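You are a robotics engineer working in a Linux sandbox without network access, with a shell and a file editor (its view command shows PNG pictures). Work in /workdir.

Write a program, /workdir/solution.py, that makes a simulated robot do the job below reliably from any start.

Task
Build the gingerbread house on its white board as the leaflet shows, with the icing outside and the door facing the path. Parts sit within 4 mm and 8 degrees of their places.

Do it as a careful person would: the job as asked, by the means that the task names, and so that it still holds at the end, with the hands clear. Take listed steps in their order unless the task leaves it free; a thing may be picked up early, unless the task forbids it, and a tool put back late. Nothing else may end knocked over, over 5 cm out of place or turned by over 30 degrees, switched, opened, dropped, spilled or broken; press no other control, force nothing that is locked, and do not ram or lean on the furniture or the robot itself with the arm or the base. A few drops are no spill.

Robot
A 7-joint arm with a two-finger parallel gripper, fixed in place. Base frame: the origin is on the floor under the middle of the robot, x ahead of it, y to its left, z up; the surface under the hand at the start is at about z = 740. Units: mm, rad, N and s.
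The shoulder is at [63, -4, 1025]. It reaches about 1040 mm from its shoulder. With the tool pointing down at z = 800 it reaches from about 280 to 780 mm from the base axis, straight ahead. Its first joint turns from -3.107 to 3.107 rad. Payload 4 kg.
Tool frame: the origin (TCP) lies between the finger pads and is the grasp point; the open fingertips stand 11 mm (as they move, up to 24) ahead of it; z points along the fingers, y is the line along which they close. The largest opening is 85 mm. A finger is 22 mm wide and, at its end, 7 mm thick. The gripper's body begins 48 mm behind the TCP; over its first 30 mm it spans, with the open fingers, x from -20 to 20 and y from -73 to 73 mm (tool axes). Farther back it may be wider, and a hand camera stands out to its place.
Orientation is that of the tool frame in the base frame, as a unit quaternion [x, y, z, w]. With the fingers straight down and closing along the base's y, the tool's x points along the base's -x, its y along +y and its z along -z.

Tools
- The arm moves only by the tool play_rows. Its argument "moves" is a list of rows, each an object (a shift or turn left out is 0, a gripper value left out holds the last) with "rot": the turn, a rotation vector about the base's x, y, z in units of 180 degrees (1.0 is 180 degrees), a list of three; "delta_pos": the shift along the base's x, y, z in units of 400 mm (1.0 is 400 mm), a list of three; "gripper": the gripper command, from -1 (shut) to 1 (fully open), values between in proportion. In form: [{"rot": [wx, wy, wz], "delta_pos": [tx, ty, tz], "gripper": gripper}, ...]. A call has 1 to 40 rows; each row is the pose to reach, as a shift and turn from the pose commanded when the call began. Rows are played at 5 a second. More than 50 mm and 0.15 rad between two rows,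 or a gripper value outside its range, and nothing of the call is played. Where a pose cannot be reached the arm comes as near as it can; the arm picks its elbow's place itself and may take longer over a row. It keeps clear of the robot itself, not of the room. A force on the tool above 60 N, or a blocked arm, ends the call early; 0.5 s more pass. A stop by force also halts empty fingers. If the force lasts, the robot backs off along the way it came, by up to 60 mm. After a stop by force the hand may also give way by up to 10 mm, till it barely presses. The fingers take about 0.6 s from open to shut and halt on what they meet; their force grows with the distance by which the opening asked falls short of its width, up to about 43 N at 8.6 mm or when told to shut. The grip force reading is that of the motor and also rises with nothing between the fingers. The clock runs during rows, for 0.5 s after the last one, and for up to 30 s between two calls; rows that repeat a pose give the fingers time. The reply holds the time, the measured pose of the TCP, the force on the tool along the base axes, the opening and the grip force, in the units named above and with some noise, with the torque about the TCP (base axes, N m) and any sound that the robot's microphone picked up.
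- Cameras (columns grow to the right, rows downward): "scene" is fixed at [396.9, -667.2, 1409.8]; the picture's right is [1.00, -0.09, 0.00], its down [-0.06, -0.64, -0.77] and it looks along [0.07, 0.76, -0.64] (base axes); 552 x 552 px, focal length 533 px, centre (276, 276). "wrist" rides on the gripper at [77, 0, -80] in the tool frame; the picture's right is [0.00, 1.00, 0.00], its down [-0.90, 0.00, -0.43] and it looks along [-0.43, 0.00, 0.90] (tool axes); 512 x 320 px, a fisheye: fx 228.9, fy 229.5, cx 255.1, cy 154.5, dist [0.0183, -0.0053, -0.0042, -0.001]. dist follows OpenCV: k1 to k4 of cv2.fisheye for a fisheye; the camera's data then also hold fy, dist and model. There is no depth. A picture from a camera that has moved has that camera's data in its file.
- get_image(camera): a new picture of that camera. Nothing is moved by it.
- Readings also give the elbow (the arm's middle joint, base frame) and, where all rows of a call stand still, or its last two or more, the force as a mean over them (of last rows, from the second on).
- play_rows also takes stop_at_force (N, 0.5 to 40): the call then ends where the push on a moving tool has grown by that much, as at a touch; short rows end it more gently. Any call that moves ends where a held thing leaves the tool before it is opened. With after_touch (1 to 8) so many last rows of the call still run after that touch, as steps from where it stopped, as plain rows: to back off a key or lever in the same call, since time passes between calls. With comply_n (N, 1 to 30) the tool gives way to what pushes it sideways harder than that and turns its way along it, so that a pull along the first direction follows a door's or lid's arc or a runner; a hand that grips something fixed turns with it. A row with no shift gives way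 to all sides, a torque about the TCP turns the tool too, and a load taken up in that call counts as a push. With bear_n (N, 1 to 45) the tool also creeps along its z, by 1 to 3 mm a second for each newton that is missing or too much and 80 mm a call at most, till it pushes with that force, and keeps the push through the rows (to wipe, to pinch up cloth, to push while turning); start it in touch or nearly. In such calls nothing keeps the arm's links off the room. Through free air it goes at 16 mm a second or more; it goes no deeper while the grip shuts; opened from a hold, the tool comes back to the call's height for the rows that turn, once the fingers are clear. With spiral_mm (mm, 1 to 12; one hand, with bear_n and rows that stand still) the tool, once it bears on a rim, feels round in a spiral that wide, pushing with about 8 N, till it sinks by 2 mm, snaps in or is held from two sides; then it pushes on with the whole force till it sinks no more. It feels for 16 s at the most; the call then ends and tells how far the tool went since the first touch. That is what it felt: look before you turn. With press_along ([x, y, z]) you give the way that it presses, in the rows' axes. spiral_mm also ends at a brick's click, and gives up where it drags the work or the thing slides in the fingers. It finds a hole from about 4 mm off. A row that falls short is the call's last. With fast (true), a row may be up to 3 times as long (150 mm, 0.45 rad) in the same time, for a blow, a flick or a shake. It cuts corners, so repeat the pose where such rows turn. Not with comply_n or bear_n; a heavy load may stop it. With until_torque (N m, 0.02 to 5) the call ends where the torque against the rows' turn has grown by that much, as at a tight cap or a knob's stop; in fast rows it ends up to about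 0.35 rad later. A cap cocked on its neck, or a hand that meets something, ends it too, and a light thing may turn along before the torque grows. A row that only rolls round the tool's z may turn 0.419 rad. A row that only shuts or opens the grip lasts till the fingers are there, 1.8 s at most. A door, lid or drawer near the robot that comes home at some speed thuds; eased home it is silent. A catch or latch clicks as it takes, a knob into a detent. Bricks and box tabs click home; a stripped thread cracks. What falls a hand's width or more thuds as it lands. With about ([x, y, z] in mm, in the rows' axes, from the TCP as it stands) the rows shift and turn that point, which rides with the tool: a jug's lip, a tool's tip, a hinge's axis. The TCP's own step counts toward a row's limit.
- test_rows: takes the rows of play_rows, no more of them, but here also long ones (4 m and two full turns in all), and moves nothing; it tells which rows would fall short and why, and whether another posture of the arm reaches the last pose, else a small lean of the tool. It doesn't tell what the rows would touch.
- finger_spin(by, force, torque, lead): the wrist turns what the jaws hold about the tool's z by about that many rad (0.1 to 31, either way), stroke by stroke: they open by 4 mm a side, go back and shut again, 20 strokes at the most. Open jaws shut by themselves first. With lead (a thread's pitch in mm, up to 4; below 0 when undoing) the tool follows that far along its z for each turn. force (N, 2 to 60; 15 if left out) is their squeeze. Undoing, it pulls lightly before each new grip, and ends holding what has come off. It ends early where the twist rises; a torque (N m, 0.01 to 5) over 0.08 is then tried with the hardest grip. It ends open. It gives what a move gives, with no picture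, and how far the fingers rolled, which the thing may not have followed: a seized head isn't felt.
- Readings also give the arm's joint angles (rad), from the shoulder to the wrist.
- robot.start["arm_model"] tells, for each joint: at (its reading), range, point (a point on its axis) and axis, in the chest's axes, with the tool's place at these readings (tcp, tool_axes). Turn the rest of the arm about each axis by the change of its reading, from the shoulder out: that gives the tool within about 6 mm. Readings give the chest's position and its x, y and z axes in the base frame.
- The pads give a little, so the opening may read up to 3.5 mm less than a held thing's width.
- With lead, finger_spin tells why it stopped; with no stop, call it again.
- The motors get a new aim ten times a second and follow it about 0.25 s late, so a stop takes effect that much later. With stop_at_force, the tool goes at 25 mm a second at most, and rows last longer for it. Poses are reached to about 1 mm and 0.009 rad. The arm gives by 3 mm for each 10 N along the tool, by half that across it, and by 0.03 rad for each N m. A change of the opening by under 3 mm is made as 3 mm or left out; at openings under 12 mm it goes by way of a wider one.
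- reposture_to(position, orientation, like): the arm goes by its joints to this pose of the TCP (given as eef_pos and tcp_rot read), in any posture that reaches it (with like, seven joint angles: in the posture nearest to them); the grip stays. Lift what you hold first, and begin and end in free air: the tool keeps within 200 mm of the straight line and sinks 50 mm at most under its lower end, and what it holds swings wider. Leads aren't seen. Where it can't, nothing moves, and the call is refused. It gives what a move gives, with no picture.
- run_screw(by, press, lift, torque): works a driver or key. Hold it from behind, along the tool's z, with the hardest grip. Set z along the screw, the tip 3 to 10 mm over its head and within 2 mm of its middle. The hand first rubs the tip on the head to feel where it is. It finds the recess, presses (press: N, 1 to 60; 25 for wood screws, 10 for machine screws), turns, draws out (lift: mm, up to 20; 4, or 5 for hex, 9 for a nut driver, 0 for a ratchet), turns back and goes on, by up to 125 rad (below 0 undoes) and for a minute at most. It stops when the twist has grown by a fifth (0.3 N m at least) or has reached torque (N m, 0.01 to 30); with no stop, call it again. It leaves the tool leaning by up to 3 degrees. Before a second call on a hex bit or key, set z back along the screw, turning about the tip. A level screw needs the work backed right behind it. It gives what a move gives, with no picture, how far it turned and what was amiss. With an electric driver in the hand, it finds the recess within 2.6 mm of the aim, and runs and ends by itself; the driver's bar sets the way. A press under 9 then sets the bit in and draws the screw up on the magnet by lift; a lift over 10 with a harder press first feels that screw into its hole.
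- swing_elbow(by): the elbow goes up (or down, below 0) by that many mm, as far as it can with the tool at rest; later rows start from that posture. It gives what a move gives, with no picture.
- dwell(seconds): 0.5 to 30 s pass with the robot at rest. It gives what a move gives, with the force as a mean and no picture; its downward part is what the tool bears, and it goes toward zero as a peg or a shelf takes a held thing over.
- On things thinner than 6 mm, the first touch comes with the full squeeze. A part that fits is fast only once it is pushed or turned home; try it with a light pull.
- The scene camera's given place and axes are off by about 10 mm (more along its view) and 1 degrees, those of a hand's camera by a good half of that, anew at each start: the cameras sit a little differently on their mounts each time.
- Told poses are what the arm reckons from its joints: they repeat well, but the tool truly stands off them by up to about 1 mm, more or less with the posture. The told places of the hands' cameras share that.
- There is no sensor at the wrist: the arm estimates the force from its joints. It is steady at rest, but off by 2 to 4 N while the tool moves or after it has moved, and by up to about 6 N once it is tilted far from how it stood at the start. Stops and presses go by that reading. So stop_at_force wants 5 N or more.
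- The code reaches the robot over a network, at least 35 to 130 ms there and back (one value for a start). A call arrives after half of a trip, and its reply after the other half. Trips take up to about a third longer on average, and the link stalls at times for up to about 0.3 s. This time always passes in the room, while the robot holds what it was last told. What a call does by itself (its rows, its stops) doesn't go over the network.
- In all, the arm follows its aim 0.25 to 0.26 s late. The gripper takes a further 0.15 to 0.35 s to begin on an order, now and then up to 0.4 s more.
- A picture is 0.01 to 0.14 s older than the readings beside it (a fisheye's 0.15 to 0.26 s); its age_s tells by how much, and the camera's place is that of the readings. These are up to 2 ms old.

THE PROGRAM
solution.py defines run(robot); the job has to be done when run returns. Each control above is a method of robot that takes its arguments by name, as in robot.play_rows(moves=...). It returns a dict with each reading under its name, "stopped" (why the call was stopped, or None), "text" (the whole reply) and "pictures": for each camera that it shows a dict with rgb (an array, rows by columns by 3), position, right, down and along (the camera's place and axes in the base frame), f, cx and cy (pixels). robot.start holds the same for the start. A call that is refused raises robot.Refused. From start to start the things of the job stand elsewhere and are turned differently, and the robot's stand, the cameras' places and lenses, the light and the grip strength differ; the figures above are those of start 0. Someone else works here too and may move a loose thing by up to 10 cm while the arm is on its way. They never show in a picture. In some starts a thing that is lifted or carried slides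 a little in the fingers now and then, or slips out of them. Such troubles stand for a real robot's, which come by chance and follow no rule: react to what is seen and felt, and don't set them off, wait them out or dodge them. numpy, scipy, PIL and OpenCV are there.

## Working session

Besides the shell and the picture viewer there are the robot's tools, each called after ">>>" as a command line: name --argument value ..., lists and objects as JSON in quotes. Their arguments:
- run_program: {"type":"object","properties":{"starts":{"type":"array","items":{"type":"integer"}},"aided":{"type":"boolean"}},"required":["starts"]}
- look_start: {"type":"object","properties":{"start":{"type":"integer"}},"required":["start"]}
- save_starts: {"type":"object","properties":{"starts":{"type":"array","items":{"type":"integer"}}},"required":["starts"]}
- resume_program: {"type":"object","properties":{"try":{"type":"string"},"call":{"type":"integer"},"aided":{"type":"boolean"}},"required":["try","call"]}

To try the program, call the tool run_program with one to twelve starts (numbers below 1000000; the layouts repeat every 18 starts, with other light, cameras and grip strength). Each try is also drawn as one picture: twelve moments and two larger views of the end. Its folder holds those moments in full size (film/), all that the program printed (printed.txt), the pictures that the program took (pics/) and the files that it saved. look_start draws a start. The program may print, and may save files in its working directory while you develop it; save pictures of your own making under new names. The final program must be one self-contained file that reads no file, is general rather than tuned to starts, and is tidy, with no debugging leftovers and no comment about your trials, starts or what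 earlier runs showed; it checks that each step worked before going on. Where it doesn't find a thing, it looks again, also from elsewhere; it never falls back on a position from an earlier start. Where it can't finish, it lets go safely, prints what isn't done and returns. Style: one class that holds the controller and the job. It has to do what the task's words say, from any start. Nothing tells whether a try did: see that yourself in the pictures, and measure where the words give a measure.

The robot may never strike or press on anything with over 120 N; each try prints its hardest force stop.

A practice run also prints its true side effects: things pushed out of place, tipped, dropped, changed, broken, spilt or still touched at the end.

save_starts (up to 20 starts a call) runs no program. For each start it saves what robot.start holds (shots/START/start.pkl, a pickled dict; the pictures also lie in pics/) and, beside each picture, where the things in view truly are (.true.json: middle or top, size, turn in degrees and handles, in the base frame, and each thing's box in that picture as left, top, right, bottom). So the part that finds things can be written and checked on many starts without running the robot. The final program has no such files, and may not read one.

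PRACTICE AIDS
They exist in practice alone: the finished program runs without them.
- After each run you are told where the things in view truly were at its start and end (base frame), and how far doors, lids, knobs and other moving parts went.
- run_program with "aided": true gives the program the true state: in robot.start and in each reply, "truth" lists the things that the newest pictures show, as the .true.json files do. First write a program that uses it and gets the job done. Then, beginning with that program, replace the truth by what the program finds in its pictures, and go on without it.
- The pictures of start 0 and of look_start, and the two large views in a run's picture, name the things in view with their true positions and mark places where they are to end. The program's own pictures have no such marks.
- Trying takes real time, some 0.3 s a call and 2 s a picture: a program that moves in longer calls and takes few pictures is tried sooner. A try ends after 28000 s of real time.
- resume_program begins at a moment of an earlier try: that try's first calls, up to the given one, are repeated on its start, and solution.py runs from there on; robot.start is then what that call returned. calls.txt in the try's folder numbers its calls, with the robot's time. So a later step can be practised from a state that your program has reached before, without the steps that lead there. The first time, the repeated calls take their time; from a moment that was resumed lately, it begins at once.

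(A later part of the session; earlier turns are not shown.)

```bash
cd /workdir && sed -n 420,900p ginger.py
```

```text
# How each kind of part is handled, in mm and degrees.
# pivots: grasp points (x, z, price); yaws: ways of gripping; turns: ways of sitting in its place;
# gap, grip: the opening before and while it is held; depth: of the fingertips beyond the grasp point;
# foot: how deep it goes in; hover: how high the hand waits over it; spare: how far it may slide in the fingers;
# play, slack: spreads of its pose in a slot and in the fingers; upsets: wrong poses that it can rest in;
# rims: grasps for when it lies (z, axis to close along, width, depth); stands: how it can stand on the bare table.
ASKEW = [pose(z=6), pose(7, 0, 6.5, pitch=-8), pose(-7, 0, 6.5, pitch=8)]
PLATE = dict(yaws=(0, 180), turns=(0,), width=7, gap=26, grip=0, depth=12, foot=10, hover=45, spare=12, stands=[],
             play=[0.4, 0.4, 0.2, 0.8, 0.2, 0.3], slack=[0.7, 0.3, 0.3, 0.3, 0.5, 0.3])
GABLE = dict(PLATE, pivots=[(0, 90, 0)], rims=[(91.5, 0, 79.6, 2.3)],
             upsets=[pose(roll=6.8), pose(roll=-6.8)] + ASKEW)
KINDS = {
    "window gable": GABLE,
    "door gable": GABLE,
    "wall": dict(PLATE, gap=22, hover=40, upsets=ASKEW, rims=[(26.5, 2, 73, 2.3)],
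                 pivots=[(0, 50, 0), (0, 59, 10), (22, 57, 14), (-22, 57, 14), (33, 57, 20), (-33, 57, 20)],
                 stands=[pose(pitch=90), pose(pitch=-90)]),
    "tree": dict(PLATE, pivots=[(0, 46, 0)], upsets=[pose(z=6)], rims=[(23.3, 0, 36, 2.3)]),
    "roof": dict(pivots=[(0, 19.5, 0)], yaws=range(0, 360, 30), turns=(0,), width=18.4, gap=44, grip=13.5, depth=10,
                 foot=12, hover=35, spare=4, play=[0.8, 0.8, 0.5, 1, 0.5, 0.5], slack=[1.5, 1.5, 1.5, 3, 3, 4],
                 upsets=[pose(z=6)], rims=[], stands=[pose()]),
    "chimney": dict(pivots=[(0, 48, 0)], yaws=(0, 90, 180, 270), turns=(0, 180), width=19, gap=44, grip=0, depth=10,
                    foot=24, hover=35, spare=6, play=[1, 1.5, 0.5, 2, 2, 3], slack=[1, 0.5, 0.3, 1, 1, 1],
                    upsets=[pose(z=9), pose(z=18)], rims=[(40, 0, 35, 6.5), (40, 1, 18, 10)], stands=[pose()]),
    "stick": dict(pivots=[(0, 61.5, 0)], yaws=range(0, 360, 30), turns=range(0, 360, 30), width=17, gap=40, grip=13,
                  depth=9, foot=10, hover=35, spare=4, play=[0.4, 0.4, 0.2, 1.5, 1.5, 0],
                  slack=[0.4, 0.4, 0.3, 0.4, 0.4, 0], rims=[(36, 0, 10, 5)], stands=[],
                  upsets=[pose(roll=6.5, yaw=yaw) @ pose(yaw=-yaw) for yaw in range(0, 360, 60)])}


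class HouseBuilder:
    """Keeps a model of the table up to date from pictures, and moves the parts to their places."""

    def __init__(self, robot):
        self.robot = robot
        self.hand = SimpleNamespace(name="hand", parent=None, local=None)
        self.pinch = SimpleNamespace(name="pinch", number=None, local=np.eye(4))
        self.eyes = {name: SimpleNamespace(name=name, local=np.eye(4), white=None) for name in ("scene", "wrist")}
        self.bias, self.opening, self.picture = np.zeros(3), 85.0, None
        self.things, self.origins, self.hand_shapes = [], {}, {}
        self.note(robot.start)
        self.board = self.add("board", board_shape(), BRIGHT, height=20, shifted=False)
        self.rack = self.add("rack", rack_shape(85), WOOD, height=16, shifted=False)
        self.tray = self.add("tray", rack_shape(90), WOOD, height=16)
        self.leaflet = self.add("leaflet", leaflet_shape(), WHITE, height=0)
        self.add("window gable", gable_shape(False), GINGER, self.rack, pose(0, 120))
        self.add("door gable", gable_shape(True), GINGER, self.rack, pose(0, 60))
        for y in (-60, 0):
            self.add("wall", wall_shape(), GINGER, self.rack, pose(0, y))
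        for x in (-42, 42):
            self.add("tree", tree_shape(), GINGER, self.rack, pose(x, -120))
        self.roofs = [self.add("roof", roof_shape(), GINGER, height=16) for _ in range(2)]
        self.chimney = self.add("chimney", chimney_shape(), GINGER, height=0)
        for x in (-60, 60):
            self.add("stick", stick_shape(), RED, self.tray, pose(x, 125, -10))
        self.parts = [thing for thing in self.things if thing.name in KINDS]

    # The model of the table

    def add(self, name, body, colour, parent=None, seat=None, **traits):
        """A thing's pose is local to its parent. A part has a seat there, and an anchor from which it is fitted."""
        thing = SimpleNamespace(name=name, number=len(self.things), shape=body, colour=colour, parent=parent,
                                local=seat, seat=seat, anchor=seat, tumbled=False, **traits, **KINDS.get(name, {}))
        self.things.append(thing)
        return thing

    def where(self, thing, picture=None):
        """A thing's pose in the base frame, now or at the time of a picture; None if it isn't known."""
        if thing is None:
            return np.eye(4)
        if thing is self.hand and picture is not None:
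            return picture.tool @ np.diag([1, 1 - self.pinch.local[1, 3] / 100, 1, 1])
        frame = self.where(thing.parent, picture)
        return None if frame is None or thing.local is None else frame @ thing.local

    def settle(self, part, holder, seat):
        """Notes that a part rests at a seat of a holder, or of the table."""
        if holder is self.tray and part.name == "roof":
            holder, seat = None, self.tray.local @ seat
        part.parent, part.local, part.seat, part.anchor = holder, seat, seat, seat

    def misplaced(self, part):
        change = offset(part.seat, part.anchor)
        return change[2] > 3.5 or np.linalg.norm(change[3:5]) > np.radians(3)

    def family(self, thing):
        return [thing] + [kin for other in self.things if other.parent is thing for kin in self.family(other)]

    def held(self):
        return next((part for part in self.parts if part.parent is self.hand), None)

    def hand_at(self, gap, fingers_only=False):
        key = int(round(gap)), fingers_only
        if key not in self.hand_shapes:
            self.hand_shapes[key] = hand_shape(*key)
        return self.hand_shapes[key]

    def obstacles(self, *left_out):
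        return np.vstack([np.zeros((0, 3))] + [
            placed(self.where(thing), thing.shape.cloud) for thing in self.things
            if self.where(thing) is not None and thing.parent is not self.hand and thing not in left_out])

    def clearance(self, part):
        """How far a loose part is from the table or the nearest other thing, negative if it is inside."""
        points = placed(part.local, part.shape.cloud)
        return min(points[:, 2].min() - TABLE,
                   *(gap_to(thing.shape, placed(np.linalg.inv(self.where(thing)), points)) for thing in self.things
                     if thing is not part and self.where(thing) is not None))

    def bodies(self, tool, gap, load):
        return [(self.hand_at(gap), tool)] + ([(load.shape, tool @ load.local)] if load else [])

    def underside(self, tool, gap, load):
        return min(placed(frame, body.corners)[:, 2].min() for body, frame in self.bodies(tool, gap, load))

    def room(self, tool, points, gap, load=None):
        """The least distance of the hand, and of a part that it holds, from the table and the points."""
        return min(self.underside(tool, gap, load) - TABLE,
                   *(gap_to(body, placed(np.linalg.inv(frame), points)) for body, frame in self.bodies(tool, gap, load)))

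    # Seeing

    def look(self, camera="wrist"):
        return self.develop(camera, self.robot.get_image(camera=camera)["pictures"][camera])

    def develop(self, camera, data):
        told = pose(*data["position"])
        told[:3, :3] = Rotation.from_matrix(np.array([data["right"], data["down"], data["along"]]).T).as_matrix()
        if camera == "wrist":
            tool = told @ np.linalg.inv(CAMERA)
            self.bias += 0.4 * (tool - self.hand.local)[:3, 3]
            self.hand.local = tool
        picture = SimpleNamespace(
            eye=self.eyes[camera], told=told, tool=self.hand.local, gap=self.reply["finger_gap"],
            rgb=np.asarray(data["rgb"], np.float32), centre=np.array([data["cx"], data["cy"]]),
            focal=np.array([data["f"], data.get("fy", data["f"])]),
            dist=np.r_[np.array(data["dist"])[::-1], 1] if "dist" in data else None)
        if picture.eye.white is None:
            pixels = project(picture, np.array(box(np.arange(380, 760, 8), np.arange(-300, 440, 8), [TABLE])))
            colours = sampled(picture.rgb, pixels[in_view(picture, pixels)][None])[0]
            picture.eye.white = np.median(colours[colours[:, 2] >= np.median(colours[:, 2])], axis=0)
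        picture.rgb = picture.rgb / picture.eye.white
        picture.maps = likenesses(picture.rgb)
        return picture

    def expect(self, picture, pixels, only=None):
        """What some pixels should show: distance, colour, surface normal and the thing's number."""
        origin, rays = sight(picture, pixels)
        distance = (TABLE - origin[2]) / np.minimum(rays[:, 2], -1e-3)
        colour, owner = np.full(len(rays), PLAIN), np.full(len(rays), -1)
        normal = np.tile(VERTICAL, (len(rays), 1))
        bodies = [(thing.number, thing.shape, self.where(thing, picture)) for thing in only or self.things]
        if only is None:
            bodies.append((-1, self.hand_at(picture.gap, picture.eye.name == "wrist"), picture.tool))
        for number, body, frame in bodies:
            if frame is not None:
                inverse = np.linalg.inv(frame)
                hit = cast(body, placed(inverse, origin), rays @ inverse[:3, :3].T)
                nearer = hit[0] < distance
                distance[nearer], colour[nearer], owner[nearer] = hit[0][nearer], hit[1][nearer], number
                normal[nearer] = hit[2][nearer] @ frame[:3, :3].T
        return SimpleNamespace(distance=distance, colour=colour, normal=normal, owner=owner,
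                               points=origin + rays * distance[:, None])

    def marks(self, picture, things, reach):
        """Dots on the things' visible edges and icing lines, each with the picture's answer across it."""
        dots, owners, icing = [], [], []
        for thing in things:
            frame, own = self.where(thing, picture), np.vstack([thing.shape.edges, thing.shape.icing])
            dots.append(np.c_[placed(frame, own[:, :3]), own[:, 3:] @ frame[:3, :3].T])
            owners += [thing.number] * len(own)
            icing += [False] * len(thing.shape.edges) + [True] * len(thing.shape.icing)
        dots, owners, icing = np.vstack(dots), np.array(owners), np.array(icing)
        pixels = project(picture, dots[:, :3])
        dots, owners, icing, pixels = (a[in_view(picture, pixels, 5)] for a in (dots, owners, icing, pixels))
        along = (project(picture, dots[:, :3] + dots[:, 3:] * 0.01) - pixels) / 0.01
        across = unit(along)[:, ::-1] * [1, -1]
        rays = dots[:, :3] - (picture.told @ picture.eye.local)[:3, 3]
        distance = np.linalg.norm(rays, axis=1)
        grain = distance / picture.focal[0]
        seen = self.expect(picture, np.vstack([pixels + across * s for s in (-1.3, -0.02, 0.02, 1.3)]))
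        depth, colour, normal = (np.array(np.split(a, 4)) for a in (seen.distance, seen.colour, seen.normal))
        same = colour[:-1] == colour[1:]
        even = same & ((normal[:-1] * normal[1:]).sum(2) > 0.85)
        border, crease = same[0] & ~same[1] & same[2], even[0] & same[1] & ~even[1] & even[2] & ~icing
        facing = np.abs((normal[1] * unit(rays)).sum(1)) > 0.3
        keep = np.flatnonzero(
            (np.abs(depth[1:3] - distance).min(0) < np.where(icing, 3, 1)) & (colour != HIDDEN).all(0)
            & (np.linalg.norm(along, axis=1) * grain > 0.25) & np.where(icing, facing, border | crease))
        if not len(keep):
            return None
        faint = (np.isin(colour[1:3], (WHITE, PLAIN, BRIGHT)).all(0) & ~icing
                 & ((colour[1:3] == WHITE).any(0) | crease))
        points, owners, icing, pixels, across, grain, crease, faint = (
            a[keep] for a in (dots[:, :3], owners, icing, pixels, across, grain, crease, faint))
        steps = np.arange(-reach - 3, reach + 3.01, 0.5)
        line = pixels[:, None] + across[:, None] * steps[:, None]
        profile = sum(sampled(picture.rgb, line + across[:, None, ::-1] * [s, -s]) for s in (-0.8, 0, 0.8)) / 3
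        slope = gaussian_filter1d(profile, 1.4, axis=1, order=1) * 2
        contrast = unit(TINTS[colour[2, keep]] - TINTS[colour[1, keep]])
        answer = np.where(crease[:, None], np.linalg.norm(slope, axis=2), (slope * contrast[:, None]).sum(2))
        halves = np.clip(2.4 / grain, 2, 6).astype(int)
        for half in set(halves[icing]):
            lines = icing & (halves == half)
            rise = gaussian_filter1d(profile[lines, :, 2], half / 2, order=1) * 2
            answer[lines] = np.sqrt(np.roll(rise, half, 1).clip(0) * np.roll(-rise, -half, 1).clip(0))
        answer = (answer.clip(0) * in_view(picture, line, 1))[:, 4:-4]
        before, top, after = answer[:, :-2], answer[:, 1:-1], answer[:, 2:]
        peak = (top > before) & (top >= after) & (top > 0.015)
        return SimpleNamespace(
            picture=picture, points=points, owners=owners, pixels=pixels, across=across, icing=icing,
            trust=np.where(faint, 0.15, np.where(crease, 0.3, 1.0)), leeway=np.maximum(1, 0.6 / grain),
            spot=steps[5:-5] + 0.25 * (before - after) / np.where(peak, before - 2 * top + after, -1),
            merit=peak * top ** 3 / (top ** 2 + 0.04 ** 2) / (answer.max(1, keepdims=True) + 1e-9))

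    def levers(self, marks, item):
        """How far each mark moves across itself, in pixels, for a step in each freedom of a thing or camera."""
        pull = np.stack([((project(marks.picture, marks.points + 0.01 * axis) - marks.pixels) * marks.across).sum(1)
                         for axis in np.eye(3)], 1) / 0.01
        if item is self.pinch:
            frame = marks.picture.tool
            sign = (marks.owners == self.held().number) * ((frame[:3, 3] - marks.points) @ frame[:3, 1]) / 100
        elif item.name in self.eyes:
            frame, sign = marks.picture.told @ item.local, np.full(len(pull), -1.0 * (marks.picture.eye is item))
        else:
            frame = self.where(item, marks.picture)
            sign = 1.0 * np.isin(marks.owners, [kin.number for kin in self.family(item)])
        turn = np.cross(marks.points - frame[:3, 3], pull)
        return np.c_[pull @ frame[:3, :3], turn @ frame[:3, :3]] * sign[:, None]

    def fit(self, pictures, free, reaches=(6, 3, 2)):
        """Moves things and cameras till their edges meet those in the pictures.

        Each entry of free is a thing or camera with the spreads of its six freedoms, in mm and degrees.
        Returns, for each, the share of its marks that was met; 0 where too few are in view.
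        """
        spreads = np.concatenate([np.r_[spread[:3], np.radians(spread[3:])] for _, spread in free]) + 1e-6
        origins = [item.local for item, _ in free]
< truncated lines 239-248 >
...) for marks in found])
                                          for key in ("spot", "merit", "trust", "leeway"))
            drift = np.concatenate([offset(origin, item.local) for origin, (item, _) in zip(origins, free)]) / spreads
            change = np.zeros(len(spreads))
            for width in np.geomspace(reach * 0.7, max(0.45, reach / 6), 10):
                share = merit * np.exp(-0.5 * ((spot - (levers @ change)[:, None]) / width) ** 2)
                share /= share.sum(1, keepdims=True) + 0.15
                weight = share.sum(1) * trust / max(width, 0.6) ** 2
                aim = (share * spot).sum(1) / (share.sum(1) + 1e-9)
                change = np.linalg.solve(levers.T @ (levers * weight[:, None]) + np.eye(len(spreads)),
                                         levers.T @ (weight * aim) - drift)
            for (item, _), step in zip(free, (change * spreads).reshape(-1, 6)):
                item.local = item.local @ nudge(step)
        met = (merit * (np.abs(spot - (levers @ change)[:, None]) < leeway[:, None])).max(1) > 0.2
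        return [met @ (trust * own) / max(trust @ own, 15) for own in levers.reshape(len(met), -1, 6).any(2).T]

    def probe(self, picture, thing, alone):
        """Points that should show the thing's colours, or lie just beside it, with their colours and weights."""
        family = self.family(thing)
        points = np.vstack([placed(self.where(kin, picture), kin.shape.probes[::1 if kin is thing else 3])
                            for kin in family])
        pixels = project(picture, points)
        seen = self.expect(picture, pixels, family if alone else None)
        own = np.isin(seen.owner, [kin.number for kin in family])
        beside = ~own & (seen.colour != thing.colour) & (thing.colour != WHITE)
        keep = (own | beside) & (seen.colour != HIDDEN) & (alone | in_view(picture, pixels))
        points, colours = np.where(own[:, None], seen.points, points)[keep], np.where(own, seen.colour, PLAIN)[keep]
        weights = np.bincount(colours, minlength=1)[colours] ** -0.5
        return points, colours, weights / (weights.sum() + 1e-9)

    def colour_maps(self, picture, thing):
        maps = picture.maps.copy()
        maps[..., PLAIN] = (1 - maps[..., thing.colour]) * (0.5 + 0.5 * maps[..., [WHITE, WOOD]].max(2))
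        return maps

    def likeness(self, picture, thing):
        """How well the picture's colours bear out where the thing is thought to be, from 0 to 1."""
        points, colours, weights = self.probe(picture, thing, False)
        column, row = project(picture, points).round().astype(int).T
        return self.colour_maps(picture, thing)[row, column, colours] @ weights * min((colours != PLAIN).sum() / 40, 1)

    def unexplained(self, picture, thing):
        """Colour maps in which to look for a thing, with what the other things account for toned down."""
        before, thing.local = thing.local, None
        maps = self.colour_maps(picture, thing)
        grid = np.stack(np.meshgrid(np.arange(0, maps.shape[1], 2.0), np.arange(0, maps.shape[0], 2.0)), -1)
        seen = self.expect(picture, grid.reshape(-1, 2))
        known = np.where(thing.tumbled & (seen.owner == self.leaflet.number), INK, seen.colour).reshape(grid.shape[:2])
        known = np.where(in_view(picture, grid, 0), known, HIDDEN).repeat(2, 0).repeat(2, 1)
        for colour in (GINGER, RED, INK, WOOD):
            taken = np.isin(known, (GINGER, RED, INK, WOOD) if colour == INK else (colour, INK))
            maps[cv2.dilate(taken.astype(np.uint8), np.ones((3, 3))) > 0, colour] *= 0.3
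        maps[known == HIDDEN] = 0.35
        thing.local = before
        return maps

    def candidates(self, picture, maps, thing, rest, centre, span, count):
        """The poses, within a span of a centre, at which the thing best fits the picture's colours."""
        cell = np.clip(thing.shape.radius / 35, 2.5, 4)
        inner = (np.array(span) / cell).astype(int)
        border = int((thing.shape.radius + np.linalg.norm(thing.shape.centre) + 20) / cell)
        xs, ys = (centre[k] + cell * np.arange(-inner[k] - border, inner[k] + border + 1) for k in (0, 1))
        pixels, layers, found, apart = {}, {}, [], max(12, thing.shape.radius / 6)
        yaws = (-130, -50) if thing is self.leaflet else (0, 360)
        for yaw in np.arange(*yaws, min(np.degrees(11 / thing.shape.radius), 15)):
            thing.local = pose(centre[0], centre[1], yaw=yaw) @ rest
            score = np.zeros(2 * inner + 1, np.float32)
            for point, colour, weight in zip(*self.probe(picture, thing, True)):
                storey = round((point[2] - rest[2, 3]) / (2 * cell))
                if storey not in pixels:
                    plane = np.stack(np.broadcast_arrays(xs[:, None], ys, rest[2, 3] + storey * 2 * cell), -1)
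                    pixels[storey] = project(picture, plane).astype(np.float32)
                if (storey, colour) not in layers:
                    layers[storey, colour] = cv2.GaussianBlur(cv2.remap(
                        maps[..., colour], pixels[storey], None, cv2.INTER_LINEAR, borderValue=0.35), (0, 0), 0.6)
                i, j = np.clip(((point[:2] - centre[:2]) / cell).round().astype(int) + border, 0, 2 * border)
                score += np.float32(weight) * layers[storey, colour][i:i + score.shape[0], j:j + score.shape[1]]
            for _ in range(3):
                i, j = np.unravel_index(score.argmax(), score.shape)
                found.append((score[i, j], pose(xs[i + border], ys[j + border], yaw=yaw) @ rest))
                score[max(i - 8, 0):i + 9, max(j - 8, 0):j + 9] = 0
        best = []
        for _, frame in sorted(found, key=lambda entry: -entry[0]):
            if len(best) < count and not any(near(frame, other, apart, 23) for other in best):
                best.append(frame)
        return best

    def spread(self, thing):
        """How far a loose thing may be from where it is thought to be: it gets moved along what it rests on."""
        if thing.tumbled:
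            up = np.abs(thing.local[2, :3])
            return np.r_[0.5 + 6 * np.sqrt(1.001 - up ** 2), 0.2 + 5 * up]
        return SPREADS.get(thing.name, [8, 8, 1, 0.1, 0.1, 5])

    def support(self, pictures, part, others):
        """The share of a part's marks that the pictures bear out, of those that would tell other poses from its own."""
        motions, met, total = np.array([offset(part.anchor, other) for other in others]).T, 0, 0
        for marks in filter(None, (self.marks(picture, [part], 2) for picture in pictures)):
            weight = marks.trust * np.minimum((self.levers(marks, part) @ motions / 4) ** 2, 1).mean(1)
            met += weight @ (marks.merit * np.exp(-0.5 * (marks.spot / marks.leeway[:, None] / 0.8) ** 2)).max(1)
            total += weight.sum()
        return met / (total + 1) if total > (2 if part.parent is self.hand else 7) else np.nan

    def choose(self, pictures, part, others, spread, *extra):
        """Moves a part's anchor to one of some other poses, if the pictures clearly speak for that."""
        trials, before = [], [item.local for item, _ in extra]
        for start in [part.anchor] + others:
            part.local = start
            self.fit(pictures, [(part, np.hypot(spread, ASTRAY) if trials else spread), *extra],
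                     (7, 4, 2) if part.name == "roof" else (5, 3, 2))
            trials.append((self.support(pictures, part, others), part.local))
            for (item, _), local in zip(extra, before):
                item.local = local
            if not trials[0][0] < 0.6:
                break
        share, local = max(trials, key=lambda trial: np.nan_to_num(trial[0]))
        moved = share > max(trials[0][0] + 0.2, 0.42) and np.isfinite(trials[0][0])
        moved |= part.parent is self.hand and share > 0.55 and np.linalg.norm(offset(part.anchor, local)[[0, 2]]) > 2.5
        self.say("choose", part, [trial[0] for trial in trials], moved, offset(part.anchor, local))
        part.local = part.anchor = local if moved else part.anchor

    def review(self, pictures, part):
        """Finds how a part stands in its seat: it may lean, or not be right down."""
        self.choose(pictures, part, [part.seat @ upset for upset in [np.eye(4)] + part.upsets], part.play)

    def present(self, part):
        """Tells whether the last picture, and one from the side, show a part at its seat."""
        pictures = [self.picture] + self.side_view()
        for other in self.family(part.parent)[1:]:
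            self.review(pictures, other)
        share, likeness = self.fit([self.picture], [(part, part.play)], (5, 3, 2))[0], self.likeness(self.picture, part)
        self.say("present", part, share, likeness, offset(part.seat, part.local))
        points, colours, _ = self.probe(self.picture, part, False)
        column, row = project(self.picture, points[colours == RED]).round().astype(int).T
        part.local = part.anchor
        return share + likeness > 1 and (part.name != "stick" or self.picture.maps[row, column, RED].sum() > 20)

    def track(self, picture, thing, side=()):
        """Refines the pose of a loose thing and its parts; if the picture doesn't show it there, says so."""
        family = self.family(thing)
        before = [(kin.local, kin.anchor) for kin in family]
        if thing.name not in KINDS:
            thing.local = levelled(thing.local, (thing.local[2, 3] + TABLE + thing.height) / 2)
        share = self.fit([picture, *side], [(thing, self.spread(thing))], (8, 4, 2))[0]
        for part in family[1:] if share > 0.3 else []:
            anchor = part.anchor
            if self.misplaced(part) or self.support([picture], part, [part.seat @ upset for upset in part.upsets]) < 0.35:
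                self.review([picture], part)
            if part.anchor is not anchor:
                share = self.fit([picture], [(thing, self.spread(thing))], (4, 2))[0]
        likeness = self.likeness(picture, thing)
        self.say("track", thing, share, likeness, offset(before[0][0], thing.local))
        if (share > 0.5 or likeness > 0.93) and likeness > 0.35 and share + likeness > 1.05:
            return True
        for kin, poses in zip(family, before):
            kin.local, kin.anchor = poses
        return False

    def side_view(self):
        """A picture of the scene camera, lined up with the things on the table; none if that fails."""
        picture, eye = self.look("scene"), self.eyes["scene"]
        for spread, reaches in (([2, 2, 2, 0.1, 0.1, 0.1], (3, 2)), ([10, 10, 15, 1, 1, 1], (24, 14, 8, 4, 2, 2))):
            share = self.fit([picture], [(eye, spread)], reaches)[0]
            self.say("side", share, eye.local)
            if share > 0.62:
                return [picture]
            eye.local = np.eye(4)
        return []

    def check_hold(self, part):
        """Finds how a part lies in the fingers; it may have slid, and swung if it is held off its middle."""
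        fall, spread = unit(-self.picture.tool[2, :3] * [1, 0, 1]), np.array(part.grasp.slack)
        self.pinch.local = pose(y=0.33 * max(self.reply["gripper_force"], 0) ** (2 / 3))
        pinch, pads = (self.pinch, [0, 1, 0, 0, 0, 0]), part.grasp.pads
        if part.lifted:
            lever = np.cross(placed(part.anchor, part.shape.centre) - pads[:3, 3], fall)[1]
            slides = [pose(*fall * length) @ pads @ pose(pitch=turn) @ np.linalg.inv(pads) @ part.anchor
                      for length in (4, 8, 13, 19, 26) for turn in {0, 7 * np.sign(lever) * (abs(lever) > 15)}]
            before = np.linalg.inv(pads) @ part.anchor
            self.choose([self.picture] + self.side_view(), part, slides, spread + 0.5 * (spread > 0), pinch)
            slide = offset(pads, part.anchor @ np.linalg.inv(before))
            part.local = part.anchor = pads @ nudge(slide * (1 if part.name == "roof" else FLAT_SLIDE)) @ before
            spread[:3] = np.hypot(spread[:3] / 2, 1.5 * fall @ part.anchor[:3, :3])
        self.fit([self.picture], [(part, spread), pinch], (7, 4, 2) if part.name == "roof" else (5, 3, 2))

    def check(self, loose):
        """Takes a picture; tells whether a held part is still held, and a loose thing still in its place."""
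        self.picture, part = self.look(), self.held()
        if part and self.reply["finger_gap"] < part.grasp.width - 3.3:
            self.say("dropped", part)
            part.lost = placed(self.where(part), part.shape.centre)
            part.parent = part.local = None
            return False
        found = loose is None or self.track(self.picture, loose, self.side_view() if loose.tumbled else [])
        if part:
            self.check_hold(part)
        return found

    def search(self, picture, thing, centre, span, doubt=1):
        """Looks for a loose thing in a picture, and puts it at the best place if that is sure."""
        before, trials, maps = thing.local, [], self.unexplained(picture, thing)
        for frame in self.candidates(picture, maps, thing, pose(z=TABLE + thing.height), centre, span, 6):
            thing.local, spread = frame, self.spread(thing)
            spread[2] = max(spread[2], doubt)
            share = self.fit([picture], [(thing, spread)], (7, 4, 2))[0]
            points, colours, weights = self.probe(picture, thing, True)
            column, row = np.clip(project(picture, points).round().astype(int), 0, np.array(maps.shape[1::-1]) - 1).T
            likeness = np.where(in_view(picture, project(picture, points)), maps[row, column, colours], 0.35) @ weights
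            trials.append((share, likeness, thing.local))
        share, likeness, frame = max(trials, key=lambda trial: trial[0] + trial[1])
        self.say("search", thing, share, likeness, frame)
        sure = min(share - SURE.get(thing.name, 0.6), likeness - 0.45) > max(0.6 - likeness, 0)
        thing.local = frame if sure else before
        return sure

    def say(self, *words):
        pass

    def viewpoint(self, spot, height, roll=None):
        """Takes the wrist camera to where it sees a spot on the table from some height."""
        options, roll = [], self.reply["joint angles"][6] if roll is None else roll
        for yaw, tilt in itertools.product(range(0, 360, 15), (0, -15, -30, 15)):
            tool = pose(yaw=yaw) @ pose(pitch=tilt) @ DOWN
            camera = tool @ CAMERA
            tool[:3, 3] = np.r_[spot[:2], TABLE] + camera[:3, 2] * height / camera[2, 2] - camera[:3, 3]
            if np.isfinite(strain(tool)) and (self.leaflet.local is not None or tool[0, 3] < 640):
                options.append((strain(tool) + 15 * abs(arm_joints(tool)[6] - roll) + abs(tilt + 10) / 2, tool))
        points = self.obstacles()
        for _, tool in sorted(options, key=lambda option: option[0]):
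            if self.room(tool, points, self.reply["finger_gap"], self.held()) > 30:
                return self.travel(tool)
        return False

    def find(self, thing, doubt=1):
```

```bash
cd /workdir && sed -n 900,1200p ginger.py
```

```text
    def find(self, thing, doubt=1):
        """Looks for a loose thing that isn't where it was thought to be: near there first, then all over."""
        if thing.tumbled:
            return self.rummage(thing, placed(thing.local, thing.shape.centre))
        stack = [other for other in self.roofs + [self.tray]
                 if other.parent is None and other.local is not None and not other.tumbled]

        def views():
            if thing.local is not None:
                yield thing.local[:2, 3], 330
            yield from ((np.array(spot), 400) for spot in SURVEY)
            before = thing.local
            if self.search(self.look("scene"), thing, np.array(SURVEY[0]), (350, 550), 12):
                spot, thing.local = thing.local[:2, 3], before
                yield from ((spot, height) for height in (330, 250))

        for spot, height in views():
            self.viewpoint(spot, height)
            picture = self.look()
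            group = [other for other in stack if other is thing or not self.track(picture, other)] if thing in stack else []
            if thing in self.search_all(picture, group or [thing], spot, doubt):
                return picture
            if thing.local is not None and self.track(picture, thing):
                return picture
        if thing.name in KINDS and thing.local is not None:
            return self.rummage(thing, thing.local[:3, 3])
        raise RuntimeError(f"the {thing.name} is nowhere to be seen")

    def rummage(self, part, lost):
        """Looks for a part that may lie in any way, from two sides: where it was lost, and then elsewhere."""
        part.parent, part.tumbled = None, True
        for spot in [lost[:2]] + [np.array(spot) for spot in SURVEY]:
            part.local, roll = None, np.copysign(1.1, self.reply["joint angles"][6])
            pictures = [self.look() for side in (1, -1) if self.viewpoint(spot, 290, roll * side)]
            for holder in (self.board, self.rack, self.tray) if pictures else ():
                self.track(pictures[-1], holder)
            if pictures and self.search_tumbled(pictures, self.side_view(), part, spot):
                return pictures[-1]
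        raise RuntimeError(f"the {part.name} has fallen and is nowhere to be seen")

    def search_tumbled(self, pictures, side, part, spot):
        """Looks for a part in every attitude, and puts it at the pose that all the pictures bear out, if any."""
        turns = [pose(roll=roll) @ pose(yaw=spin) for roll in range(0, 181, 30)
                 for spin in np.arange(0, 360, 360 / max(4 * round(3 * np.sin(np.radians(roll))), 1))
                 if spin == 0 or part.name != "stick"]
        trials, freedom = [], np.r_[np.ones(5), part.name != "stick"]
        for picture in pictures:
            others, guesses = [other for other in pictures + side if other is not picture], []
            maps = self.unexplained(picture, part)
            for rest in [resting(part.shape, turn, TABLE + 8) for turn in turns]:
                for part.local in self.candidates(picture, maps, part, rest, spot, (150, 150), 5):
                    share = self.fit([picture], [(part, 8 * freedom)], (6, 3, 2))[0]
                    guesses.append((share + self.likeness(picture, part), part.local))
            for _, part.local in sorted(guesses, key=lambda guess: -guess[0])[:12]:
                ray = unit(placed(part.local, part.shape.centre) - (picture.told @ picture.eye.local)[:3, 3])
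                depths = []
                for part.local in [pose(*ray * step) @ part.local for step in range(-70, 41, 5)]:
                    depths.append((sum(self.likeness(other, part) for other in others), part.local))
                part.local = max(depths, key=lambda entry: entry[0])[1]
                share = self.fit(pictures + side, [(part, 12 * freedom)], (10, 7, 4, 3, 2))[0]
                likeness = np.mean([self.likeness(other, part) for other in pictures])
                self.say("guess", part, share, likeness, self.clearance(part), part.local)
                if share > 0.7 and share + likeness > 1.5 and -4 < self.clearance(part) < 5:
                    trials.append((share + likeness + 0.05 * (part.local[2, 1] < 0), part.local))
        part.local = max(trials, key=lambda trial: trial[0])[1] if trials else None
        self.say("tumbled", part, part.local, sorted(trial[0] for trial in trials)[-6:])
        return bool(trials)

    def search_all(self, picture, things, spot, doubt):
        """Looks for things that may have been moved together, and returns those that were found."""
        before = [thing.local for thing in things]
        for thing in things:
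            thing.local = None
        found = [thing for thing in things if self.search(picture, thing, spot, (280, 280), doubt)]
        for thing, local in zip(things, before):
            if thing.local is None:
                thing.local = local
        return found

    def calibrate(self, overview):
        """Finds how the wrist camera really sits, from views of the board with the hand turned about."""
        eye = self.eyes["wrist"]
        for _ in range(4):
            pictures, middle = [overview], self.board.local[:2, 3]
            self.board.local = levelled(self.board.local, TABLE + self.board.height)
            side = np.sign(self.reply["joint angles"][6])
            for height, roll, shift in ((270, 1.8, (-30, 50)), (230, 0, (-60, 0)), (230, -1.8, (-30, -50))):
                if not self.viewpoint(middle + shift, height, roll * side):
                    continue
                pictures.append(self.look())
                others, self.things = self.things, [self.board]
                self.fit(pictures, [(eye, [5, 5, 8, 0.7, 0.7, 0.7]), (self.board, [10, 10, 0, 0, 0, 3])],
                         (20, 12, 6, 3, 2))
                shares = [self.fit([picture], [(eye, [0] * 6)], (2,))[0] for picture in pictures]
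                self.things = others
                self.say("calibrate", eye, shares, eye.local, self.board.local)
                if min(shares) < 0.65:
                    break
            else:
                if len(pictures) > 2:
                    return pictures
            eye.local = np.eye(4)
            overview = self.find(self.board, 12)
        raise RuntimeError("the wrist camera's views of the board don't agree")

    def survey(self):
        """Finds the board and the leaflet, calibrates the wrist camera, and then finds all the rest."""
        self.develop("wrist", self.robot.start["pictures"]["wrist"])
        self.eyes["wrist"].white = None
        overview = self.find(self.board, 12)
        if not self.search(overview, self.leaflet, np.array([820, 100]), (150, 300), 12):
            self.find(self.leaflet, 12)
        pictures = self.calibrate(overview)
        self.fit(pictures, [(self.leaflet, self.spread(self.leaflet))], (8, 4, 2))
        loose = self.roofs + [self.tray, self.chimney, self.rack]
        for spot in SURVEY[1:]:
            if self.viewpoint(spot, 400):
                pictures.append(self.look())
                for thing in loose:
                    if thing.local is None and (thing is self.rack) == (spot is SURVEY[2]):
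                        self.search(pictures[-1], thing, np.array(spot), (330, 260))
        for thing in loose:
            if thing.local is None:
                pictures.append(self.find(thing))
        eye = self.eyes["wrist"]
        self.fit(pictures, [(eye, [2, 2, 2, 0.4, 0.4, 0.4])]
                 + [(thing, self.spread(thing)) for thing in loose + [self.board]], (4, 3, 2))
        self.say("survey", eye.local)

    # Moving

    def note(self, reply):
        self.reply = reply
        self.hand.local = pose(*reply["eef_pos"] + self.bias)
        self.hand.local[:3, :3] = Rotation.from_quat(reply["tcp_rot"]).as_matrix()

    def play(self, poses, **guard):
        """Takes the tool through some poses; tells whether it got to the last one without a stop.

        A guarded move that ends bearing on something takes its push off again.
        """
        arrived = True
        for first in range(0, len(poses), 40):
            here, batch = self.hand.local, poses[first:first + 40]
            rows = [{"delta_pos": ((goal[:3, 3] - here[:3, 3]) / 400).tolist(),
                     "rot": (Rotation.from_matrix(goal[:3, :3] @ here[:3, :3].T).as_rotvec() / np.pi).tolist(),
                     "gripper": 2 * self.opening / 85 - 1} for goal in batch]
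            self.note(self.robot.play_rows(moves=rows, **guard))
            lag = offset(self.hand.local, batch[-1])
            if self.reply["stopped"] or not near(self.hand.local, batch[-1], 8, 3):
                self.say("short", self.reply["stopped"], self.reply["force"], lag)
                arrived = False
            if guard and not self.reply["stopped"] and np.linalg.norm(lag[:3]) > 2:
                self.say("relax", self.reply["force"], lag)
                self.play([self.hand.local @ nudge(-lag)] * 3)
            if not arrived:
                break
        return arrived

    def move(self, goal, step=20, **guard):
        return self.play(straight(self.hand.local, goal, step) + [goal], **guard)

    def set_opening(self, opening):
        if opening != self.opening:
            self.opening = opening
            self.play([self.hand.local] * 6)

    def route(self, start, goal):
        """A clear way between two tool poses, high enough for things that get moved: across, and then down."""
        points, gap, load = self.obstacles(), self.reply["finger_gap"], self.held()
        ends = [(tool[:3, 3], self.room(tool, points, gap, load)) for tool in (start, goal)]
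        floor = self.obstacles(self.leaflet)[:, 2].max(initial=TABLE) + 10
        if np.linalg.norm((goal - start)[:2, 3]) < 60:
            floor = TABLE

        def clear(poses, margin, growth):
            return all(self.room(tool, points, gap, load)
                       > min([margin] + [room - 2 + growth * np.linalg.norm(tool[:3, 3] - end) for end, room in ends])
                       for tool in poses[::4] + poses)

        def lifts(tool):
            found = []
            for lifted in [tool] + [raised(tool, height) for height in range(30, 241, 30)]:
                if arm_joints(lifted) is None or (found and not clear(straight(found[-1], lifted, 10), 3, 0)):
                    break
                found.append(lifted)
            return [(30 * k + 4 * max(floor - self.underside(lifted, gap, load), 0), found[:k + 1])
                    for k, lifted in enumerate(found)]

        pairs = sorted(itertools.product(lifts(start), lifts(goal)), key=lambda pair: pair[0][0] + pair[1][0])
        for margin, drawn_in in itertools.product((22, 10), (0, 0.4, 0.8)):
            for (_, up), (_, down) in pairs:
                crossing = [arm_joints(up[-1]), arm_joints(down[-1])]
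                if drawn_in:
                    crossing.insert(1, np.mean(crossing, 0) + drawn_in * np.array([0, -0.8, 0, 0.8, 0, 0, 0]))
                if crossing[1][3] < 2.4 and clear(swing(crossing, 3), margin, margin / 100):
                    return [[tool for a, b in zip(leg[:-1], leg[1:]) for tool in straight(a, b, 36)]
                            for leg in (up + up[-1:] + swing(crossing), down[::-1])]
        return None

    def unwind(self):
        """Brings the arm, well above the table, back into the posture for which the ways are planned."""
        rest = pose(480, 0, 1050, yaw=90 if self.hand.local[1, 0] < 0 else -90) @ DOWN
        self.play(sum(self.route(self.hand.local, rest) or [], []))
        if self.hand.local[2, 3] > 980:
            self.say("unwind", self.hand.local, self.reply["joint angles"])
            self.note(self.robot.reposture_to(
                position=rest[:3, 3].tolist(), orientation=Rotation.from_matrix(rest[:3, :3]).as_quat().tolist(),
                like=arm_joints(rest).tolist()))

    def travel(self, goal, halt=False):
        """Goes to a tool pose, or with halt only as far as the last way down; tells whether it got there."""
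        for attempt in range(3):
            if attempt == 2 or (self.reply["joint angles"][5] < 0 and not near(self.hand.local, goal, 200, 30)):
                self.unwind()
            legs = self.route(self.hand.local, goal)
            if legs is None:
                self.say("no route", self.hand.local, goal)
                return False
            way = legs[0] if halt else legs[0] + legs[1]
            if self.play(way + way[-1:] * 2):
                return True
            if self.reply["stopped"]:
                return False
        return False

    def approach(self, loose, aim):
        """Comes down to a pose beside a loose thing in stages, and follows the thing in a picture at each."""
        for stage in range(4):
            arrived = self.travel(aim(), halt=stage == 0)
            if not self.check(loose) or not arrived:
                return False
            if near(self.hand.local, aim(), 4, 4):
                return True
        return False

    # Planning

    def grasps(self, part):
        """Tool poses in the part's axes, each with its openings and a price for being awkward."""
        for (x, z, price), yaw, tilt in itertools.product(part.pivots, part.yaws, range(-60, 61, 10)):
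            extra, ahead, price = 0, 0, price + abs(tilt) * 0.5 + tilt ** 2 / 100
            if part.name == "roof":
                ahead = 0.12 * tilt - 6.6 * np.sign(tilt)
                z = 9 + 11 * abs(np.sin(np.radians(tilt))) + part.depth * np.cos(np.radians(tilt))
                price += 12 * abs(np.cos(np.radians(yaw))) + 15 * (abs(tilt) > 40)
            if part.name == "chimney" and yaw % 180:
                extra, price = 17, price + 15
            pads = pose(z=FINGERTIP - part.depth)
            yield SimpleNamespace(
                tool=pose(x, 0, z, yaw=yaw) @ pose(ahead, pitch=tilt) @ DOWN @ np.linalg.inv(pads), pads=pads,
                price=price, gap=part.gap + extra, grip=part.grip, width=part.width, release=part.width + 11 + extra,
                hover=part.hover, spare=part.spare, slack=part.slack, rim=False)

    def rim_grasps(self, part, source):
        """Grasps for a part that lies: the fingers' lowest corners go down beside it, nearly to what it lies on."""
        for (z, axis, width, depth), side, tilt in itertools.product(part.rims, (1, -1), (0, 30, -30, 45, -45, 60, -60)):
            across = source[:3, axis] * side
            if abs(across[2]) < 0.6:
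                down, tool = unit(across * across[2] - VERTICAL), pose(*placed(source, np.array([0, 0, z])))
                tool[:3, :3] = np.c_[np.cross(across, down), across, down]
                corner = np.array([-11 * np.sign(tilt), 0, fingertip(width)])
                held = tool @ pose(z=depth, pitch=tilt) @ pose(*-corner)
                yield SimpleNamespace(
                    tool=np.linalg.inv(source) @ held, pads=pose(*offset(held, tool)[:3]), price=70 + abs(tilt) / 4,
                    gap=min(width + 22, 85), grip=0, width=7, release=min(max(width + 11, 30), 85),
                    hover=70, spare=LIFT, slack=[0.8] * 5 + [0.8 * (part.name != "stick")], rim=True)

    def options(self, part, source, targets):
        """The grasps with which the arm can both take a part and set it at one of the targets, the easiest first."""
        found = []
        for grasp in itertools.chain(self.grasps(part), self.rim_grasps(part, source) if source[2, 2] < 0.7 else ()):
            price = grasp.price + max(strain(above(source, z) @ grasp.tool) for z in (0, grasp.hover)) / 2
            for number, target in enumerate(targets if np.isfinite(price) else []):
                total = price + max(strain(above(target, z) @ grasp.tool) for z in (0, part.foot + 25))
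                if np.isfinite(total):
                    roll = arm_joints(target @ grasp.tool)[6] - arm_joints(source @ grasp.tool)[6]
                    found.append(SimpleNamespace(**dict(vars(grasp), price=total + 1.5 * abs(roll), target=number)))
        return sorted(found, key=lambda grasp: grasp.price)

    def plan(self, part, targets, source=None):
        """The easiest such grasp that also keeps the hand off everything else, or None."""
        source, points = self.where(part) if source is None else source, self.obstacles(part)
        for grasp in self.options(part, source, targets):
            if all(self.room(above(frame, z) @ grasp.tool, points, gap) > 5 for z in (6 * grasp.rim, 20, 40)
                   for frame, gap in ((targets[grasp.target], grasp.release), (source, grasp.gap))):
                return grasp
        return None

    def targets(self, part, holder, seat):
        return [self.where(holder) @ seat @ pose(yaw=turn) for turn in part.turns]

    def easiest(self, parts, places):
        """The part and place to go on with, such that the other part of its kind has an easy way too."""
        prices = [[getattr(self.plan(part, self.targets(part, self.board, place)), "price", 500) for place in places]
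                  for part in parts]
        order = min(itertools.permutations(range(len(parts))),
                    key=lambda order: sum(prices[i][j] for i, j in enumerate(order)))
        first = min(range(len(parts)), key=lambda i: prices[i][order[i]])
        return parts[first], places[order[first]]
```

```bash
cd /workdir && sed -n 1200,1484p ginger.py
```

```text
    def shifts(self, holder, part, place):
        """Poses of a holder, a little way off and clear of the other things, that bring a part within reach."""
        before, others, found = holder.local, self.obstacles(*self.family(holder)), []
        margin = min(8, gap_to(holder.shape, placed(np.linalg.inv(before), others)) - 1)
        for heading, length, turn in itertools.product(range(90, 271, 30), (20, 40), range(-20, 21, 10)):
            holder.local = pose(*pose(yaw=heading)[:2, 0] * length) @ before @ pose(yaw=turn)
            if all(gap_to(holder.shape, placed(np.linalg.inv(frame), others)) > margin
                   for frame in straight(before, holder.local, 15)):
                for grasp in self.options(part, self.where(part), self.targets(part, self.board, place))[:1]:
                    found.append((grasp.price + abs(turn) / 2 + length / 5, holder.local))
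        holder.local = before
        return [goal for _, goal in sorted(found, key=lambda entry: entry[0])]

    def stands(self, part):
        """Seats in which a part can be gripped anew, in groups: free origins, then standing, then lying on the table."""
        kind = [other for other in self.parts if other.name == part.name]
        origins = [self.origins[other.number] for other in kind if other.number in self.origins]
        yield [(holder, seat @ pose(yaw=yaw)) for holder, seat in origins for yaw in (0, 180)[:1 + part.tumbled]
               if not any(near(self.where(holder) @ seat, self.where(other), 20, 181) for other in kind)]
        if part.tumbled:
            source, points = self.where(part), self.obstacles(part)[:, :2]
            spots = [spot for spot in np.array(box(range(440, 801, 30), range(-330, 481, 30), [0]), float)
                     if np.linalg.norm(points - spot[:2], axis=1).min() > part.shape.radius + 8]
            spots = sorted(spots, key=lambda spot: np.linalg.norm(spot - source[:3, 3]))[:30:5]
            for turns in (part.stands, [pose(roll=np.copysign(90, source[2, 1]))] * (part.name != "roof")):
                yield [(None, pose(*spot, yaw=yaw) @ resting(part.shape, turn, TABLE))
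                       for spot, yaw, turn in itertools.product(spots, range(0, 360, 45), turns)]

    # Handling

    def reach(self, part, grasp):
        """Brings the open fingers round a part; if it wasn't where it was thought to be, finds it anew."""
        self.set_opening(grasp.gap)
        loose = part.parent or part
        if self.approach(loose, lambda: above(self.where(part), grasp.hover) @ grasp.tool):
            if part.parent:
                self.review([self.picture], part)
                self.fit([self.picture], [(part, part.play)], (5, 3, 2))
            tool, clear = (above(self.where(part), height) @ grasp.tool for height in (0, grasp.hover))
            if self.move(clear) and self.move(tool, 5, stop_at_force=8) and self.check(loose):
                if near(tool, self.where(part) @ grasp.tool, 3, 4):
                    return True
            self.move(clear, 8)
        self.find(loose)
        return False

    def grip(self, part, grasp):
        """Closes the fingers on a part, and sets it straight if it leans; tells whether it is in them."""
        if not self.reach(part, grasp):
            return False
        if part.name == "roof":
            self.set_opening(23)
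            frame, self.opening = self.where(part), grasp.grip
            self.play([frame @ pose(z=1.2 * k) @ grasp.tool for k in range(2, 8)])
            part.local = part.local @ pose(z=offset(frame, self.hand.local @ np.linalg.inv(grasp.tool))[2] - 2)
        self.set_opening(grasp.grip)
        if part.parent and self.misplaced(part) and rise(part.seat, part.anchor) < 3.5:
            self.move(self.where(part.parent) @ part.seat @ grasp.tool, 1.5, stop_at_force=15)
            part.local = part.seat
        pinch = grasp.tool @ grasp.pads
        error = offset(pinch, np.linalg.inv(self.where(part)) @ self.hand.local @ grasp.pads)
        self.say("gripped", part, self.reply["finger_gap"], self.reply["gripper_force"], error)
        error *= [1, 0, 1, 1, 1, 1] if grasp.rim or part.name in ("roof", "stick") else FLAT_SLIDE
        part.parent, part.grasp, part.lifted = self.hand, grasp, False
        part.local = part.anchor = grasp.pads @ np.linalg.inv(pinch @ nudge(error))
        self.check(None)
        part.anchor, part.lifted = part.local, True
        return part.parent is self.hand

    def take(self, part, grasp, origin):
        """Lifts a part clear of its origin; one that slides too far in the fingers is set down again."""
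        if not self.grip(part, grasp):
            return False
        source = self.where(origin[0]) @ origin[1]
        self.move(pose(*way_up(source) * LIFT) @ self.hand.local, 8)
        if not self.check(None):
            return False
        if part.name == "roof" or grasp.rim:
            part.anchor = part.local
        if rise(source, self.where(part)) > LIFT - grasp.spare:
            return True
        if self.sink(part, *origin) or self.put(part, *origin):
            self.release(part, *origin)
        return False

    def over(self, part, holder, seat, height, aside=0):
        """The tool pose that has the held part some height short of a seat."""
        return above(self.where(holder) @ pose(y=-aside) @ seat, height) @ np.linalg.inv(part.local)

    def sink(self, part, holder, seat):
        """Lowers a held part into a seat, and stirs it if it catches on the rim; tells whether it is home."""
        def short():
            return rise(self.where(holder) @ seat, self.where(part))

        for radius in (1, 1.8, None):
            self.move(self.over(part, holder, seat, -1), 1.5, stop_at_force=9)
            if short() > 2.5 or part.name == "stick":
                self.check(holder)
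            if part.parent is not self.hand:
                return False
            self.say("sunk", part, offset(self.where(holder) @ seat, self.where(part)), self.reply["force"])
            if short() < 2.5 or short() > part.foot + 2 or radius is None or holder is None:
                return short() < (2.5 if radius and holder else 6)
            circle = arc(0, 0, radius, 0, 720, 17, squash=0.7)
            self.play([self.over(part, holder, seat @ pose(x, y), short() - 1.5 - 0.2 * k)
                       for k, (x, y) in enumerate(circle)], stop_at_force=16)

    def put(self, part, holder, seat, aside=0):
        """Brings a held part home into a seat, aiming a little to either side if need be; tells whether it is there."""
        for seat in [seat @ pose(y=side * part.play[1]) for side in (0, 1.5, -1.5, 0)]:
            if not self.approach(holder, lambda: self.over(part, holder, seat, part.foot + 25, aside)):
                if part.parent is not self.hand or holder is None:
                    return False
                self.find(holder)
                continue
            if holder is self.board and part.name in ("wall", "door gable", "roof") and any(
                    self.misplaced(other) for other in self.family(holder)[1:]):
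                return False
            self.move(self.over(part, holder, seat, part.foot + 25), 1.5)
            if self.move(self.over(part, holder, seat, part.foot + 4), 4, stop_at_force=8) and self.check(holder):
                self.say("entry", part, offset(self.where(holder) @ seat, self.where(part)))
                self.move(self.over(part, holder, seat, part.foot + 3), 1.5)
                if self.sink(part, holder, seat):
                    return True
            if part.parent is not self.hand:
                return False
            self.move(self.over(part, holder, seat, part.foot + 25), 8)
        return False

    def release(self, part, holder, seat):
        """Lets go of a part in its seat, backs off and looks whether it has stayed there."""
        part.lost = placed(self.where(part), part.shape.centre)
        self.settle(part, holder, seat)
        clear = pose(*way_up(self.where(part)) * part.grasp.hover) @ self.hand.local
        self.set_opening(part.grasp.release)
        self.move(clear, 10)
        if not (self.check(part.parent or part) and (part.parent is None or self.present(part))):
            self.recover(part, [(holder, seat)])

    def recover(self, part, seats):
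        """Looks for a part that has left the fingers: in these seats, and then wherever it may have fallen."""
        self.set_opening(max(self.opening, part.gap))
        for holder, seat in sorted(seats, key=lambda s: np.linalg.norm((self.where(s[0]) @ s[1])[:3, 3] - part.lost)):
            self.settle(part, holder, seat)
            if part.parent:
                if not (self.viewpoint(self.where(part)[:2, 3], 280) and self.check(holder)):
                    self.picture = self.find(holder)
                if self.present(part):
                    return
        self.rummage(part, part.lost)

    def shift(self, holder, part, place):
        """Slides a holder a little, by a part that stands in it, to bring a part or its place within reach."""
        handles = [other for other in self.parts
                   if holder and other.parent is holder and other.name in ("wall", "door gable", "window gable")]
        for goal in self.shifts(holder, part, place) if handles and not holder.shifted else []:
            plans = [(self.plan(handle, [goal @ handle.seat]), handle) for handle in handles]
            plans = sorted((entry for entry in plans if entry[0]), key=lambda entry: entry[0].price)
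            for grasp, handle in plans[:1]:
                self.say("shift", holder, holder.local, goal, handle, grasp.price)
                if self.grip(handle, grasp):
                    way = straight(self.hand.local, goal @ np.linalg.inv(holder.local) @ self.hand.local, 2.5, 1)
                    self.play(way + way[-1:], stop_at_force=25)
                    holder.local, holder.shifted = self.where(handle) @ np.linalg.inv(handle.seat), True
                    self.release(handle, holder, handle.seat)
                return True
        return False

    def carry(self, part, grasp, holder, seat, aside=0):
        """One try at taking a part to a seat; if that fails, the part is left where it came from."""
        self.say("carry", part, grasp.price, grasp.tool, self.where(holder) @ seat)
        origin = (part.parent, part.seat) if part.parent else (None, part.local)
        if part.name == "roof" and not part.tumbled:
            origin = self.tray, np.linalg.inv(self.tray.local) @ part.local
        self.origins.setdefault(part.number, origin)
        seats = [origin]
        if self.take(part, grasp, origin):
            seats.insert(0, (holder, seat @ pose(yaw=part.turns[grasp.target])))
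            for (holder, seat), side_step in zip(seats, (aside, 0)):
                if part.parent is self.hand and self.put(part, holder, seat, side_step):
                    self.release(part, holder, seat)
        if part.parent is self.hand:
            raise RuntimeError(f"the {part.name} goes neither into its place nor back")
        if part.local is None:
            self.recover(part, seats)

    def relay(self, part, place):
        """Moves a part to a seat from which the arm gets on better with it; tells whether there is one."""
        goals = self.targets(part, self.board, place)
        for rank, seats in enumerate(self.stands(part)):
            frames, ways = [self.where(holder) @ seat for holder, seat in seats], []
            for frame, (holder, seat) in zip(frames, seats):
                grasp = self.plan(part, [frame])
                onward = grasp and self.plan(part, goals, frame)
                if onward or (grasp and rank == 0):
                    ways.append((grasp.price + getattr(onward, "price", 500), grasp, holder, seat))
            if ways:
                self.carry(part, *min(ways, key=lambda way: way[0])[1:])
                return True
            goals += frames[:16]
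        return False

    # The job

    def install(self, part, place, aside):
        """One try at taking a part to its place, or at bringing the two within the arm's reach."""
        grasp = self.plan(part, self.targets(part, self.board, place))
        if grasp:
            self.carry(part, grasp, self.board, place, aside)
        elif not (self.shift(part.parent, part, place) or self.relay(part, place) or self.shift(self.board, part, place)):
            raise RuntimeError(f"the arm can't take the {part.name} to its place")

    def straighten(self):
        """Sets right the parts on the board that lean or aren't right down."""
        for _ in range(3):
            for part in self.family(self.board)[1:]:
                grasp = self.misplaced(part) and self.plan(part, [self.board.local @ part.seat])
                if grasp:
                    self.say("straighten", part, offset(part.seat, part.anchor), grasp.price)
                    if self.grip(part, grasp):
                        if rise(self.board.local @ part.seat, self.where(part)) > 3.5:
                            self.move(self.over(part, self.board, part.seat, part.foot + 3), 1.5, stop_at_force=15)
                            self.sink(part, self.board, part.seat)
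                        self.release(part, self.board, part.seat)
                    elif part.local is None:
                        self.recover(part, [(self.board, part.seat)])

    def carry_out(self, name, places, aside):
        """Does one step of the leaflet."""
        for _ in range(7 * len(places) + 1):
            self.straighten()
            kind = [part for part in self.parts if part.name == name]
            taken = [part.seat[:3, 3] for part in kind if part.parent is self.board]
            free = [place for place in places if not any(np.allclose(place[:3, 3], spot) for spot in taken)]
            if not free:
                return
            self.install(*self.easiest([part for part in kind if part.parent is not self.board], free), aside)
        raise RuntimeError(f"the {name} doesn't get to its place")

    def inspect(self):
        """Looks the house over from above and from the side; tells whether all is as it should be."""
        if not (self.viewpoint(placed(self.board.local, np.array([0, -30, 0])), 300) and self.check(self.board)):
            self.picture = self.find(self.board)
        pictures, doubtful = [self.picture] + self.side_view(), []
        for part in self.parts:
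            self.review(pictures, part)
            share = self.support(pictures, part, [part.seat @ pose(*step) for step in 10 * np.eye(3)])
            self.say("inspect", part, share)
            if share < 0.4 and part.name in ("roof", "chimney", "tree", "stick"):
                doubtful.append(part)
        for part in doubtful:
            self.recover(part, [(self.board, part.seat)])
        return not self.undone()

    def undone(self):
        return [part.name for part in self.parts if part.parent is not self.board or self.misplaced(part)]

    def let_go(self):
        """Sets a held part down on whatever is under it, and takes the hand up."""
        part = self.held()
        if part:
            self.move(pose(z=TABLE - self.underside(self.hand.local, part.gap, part)) @ self.hand.local, 5,
                      stop_at_force=6)
            self.set_opening(part.gap + 17)
            part.parent = part.local = None
        self.move(raised(self.hand.local, max(1000 - self.hand.local[2, 3], 30)), 15, stop_at_force=15)

    def build(self):
        try:
            if self.rack.local is None:
                self.survey()
            for _ in range(3):
                for step in STEPS:
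                    self.carry_out(*step)
                if self.inspect():
                    break
        except (RuntimeError, self.robot.Refused) as reason:
            print(f"Stopped: {reason}.")
            self.let_go()
        print("Not done: " + ", ".join(self.undone()) + "." if self.undone() else "The house is built.")


def run(robot):
    HouseBuilder(robot).build()
```

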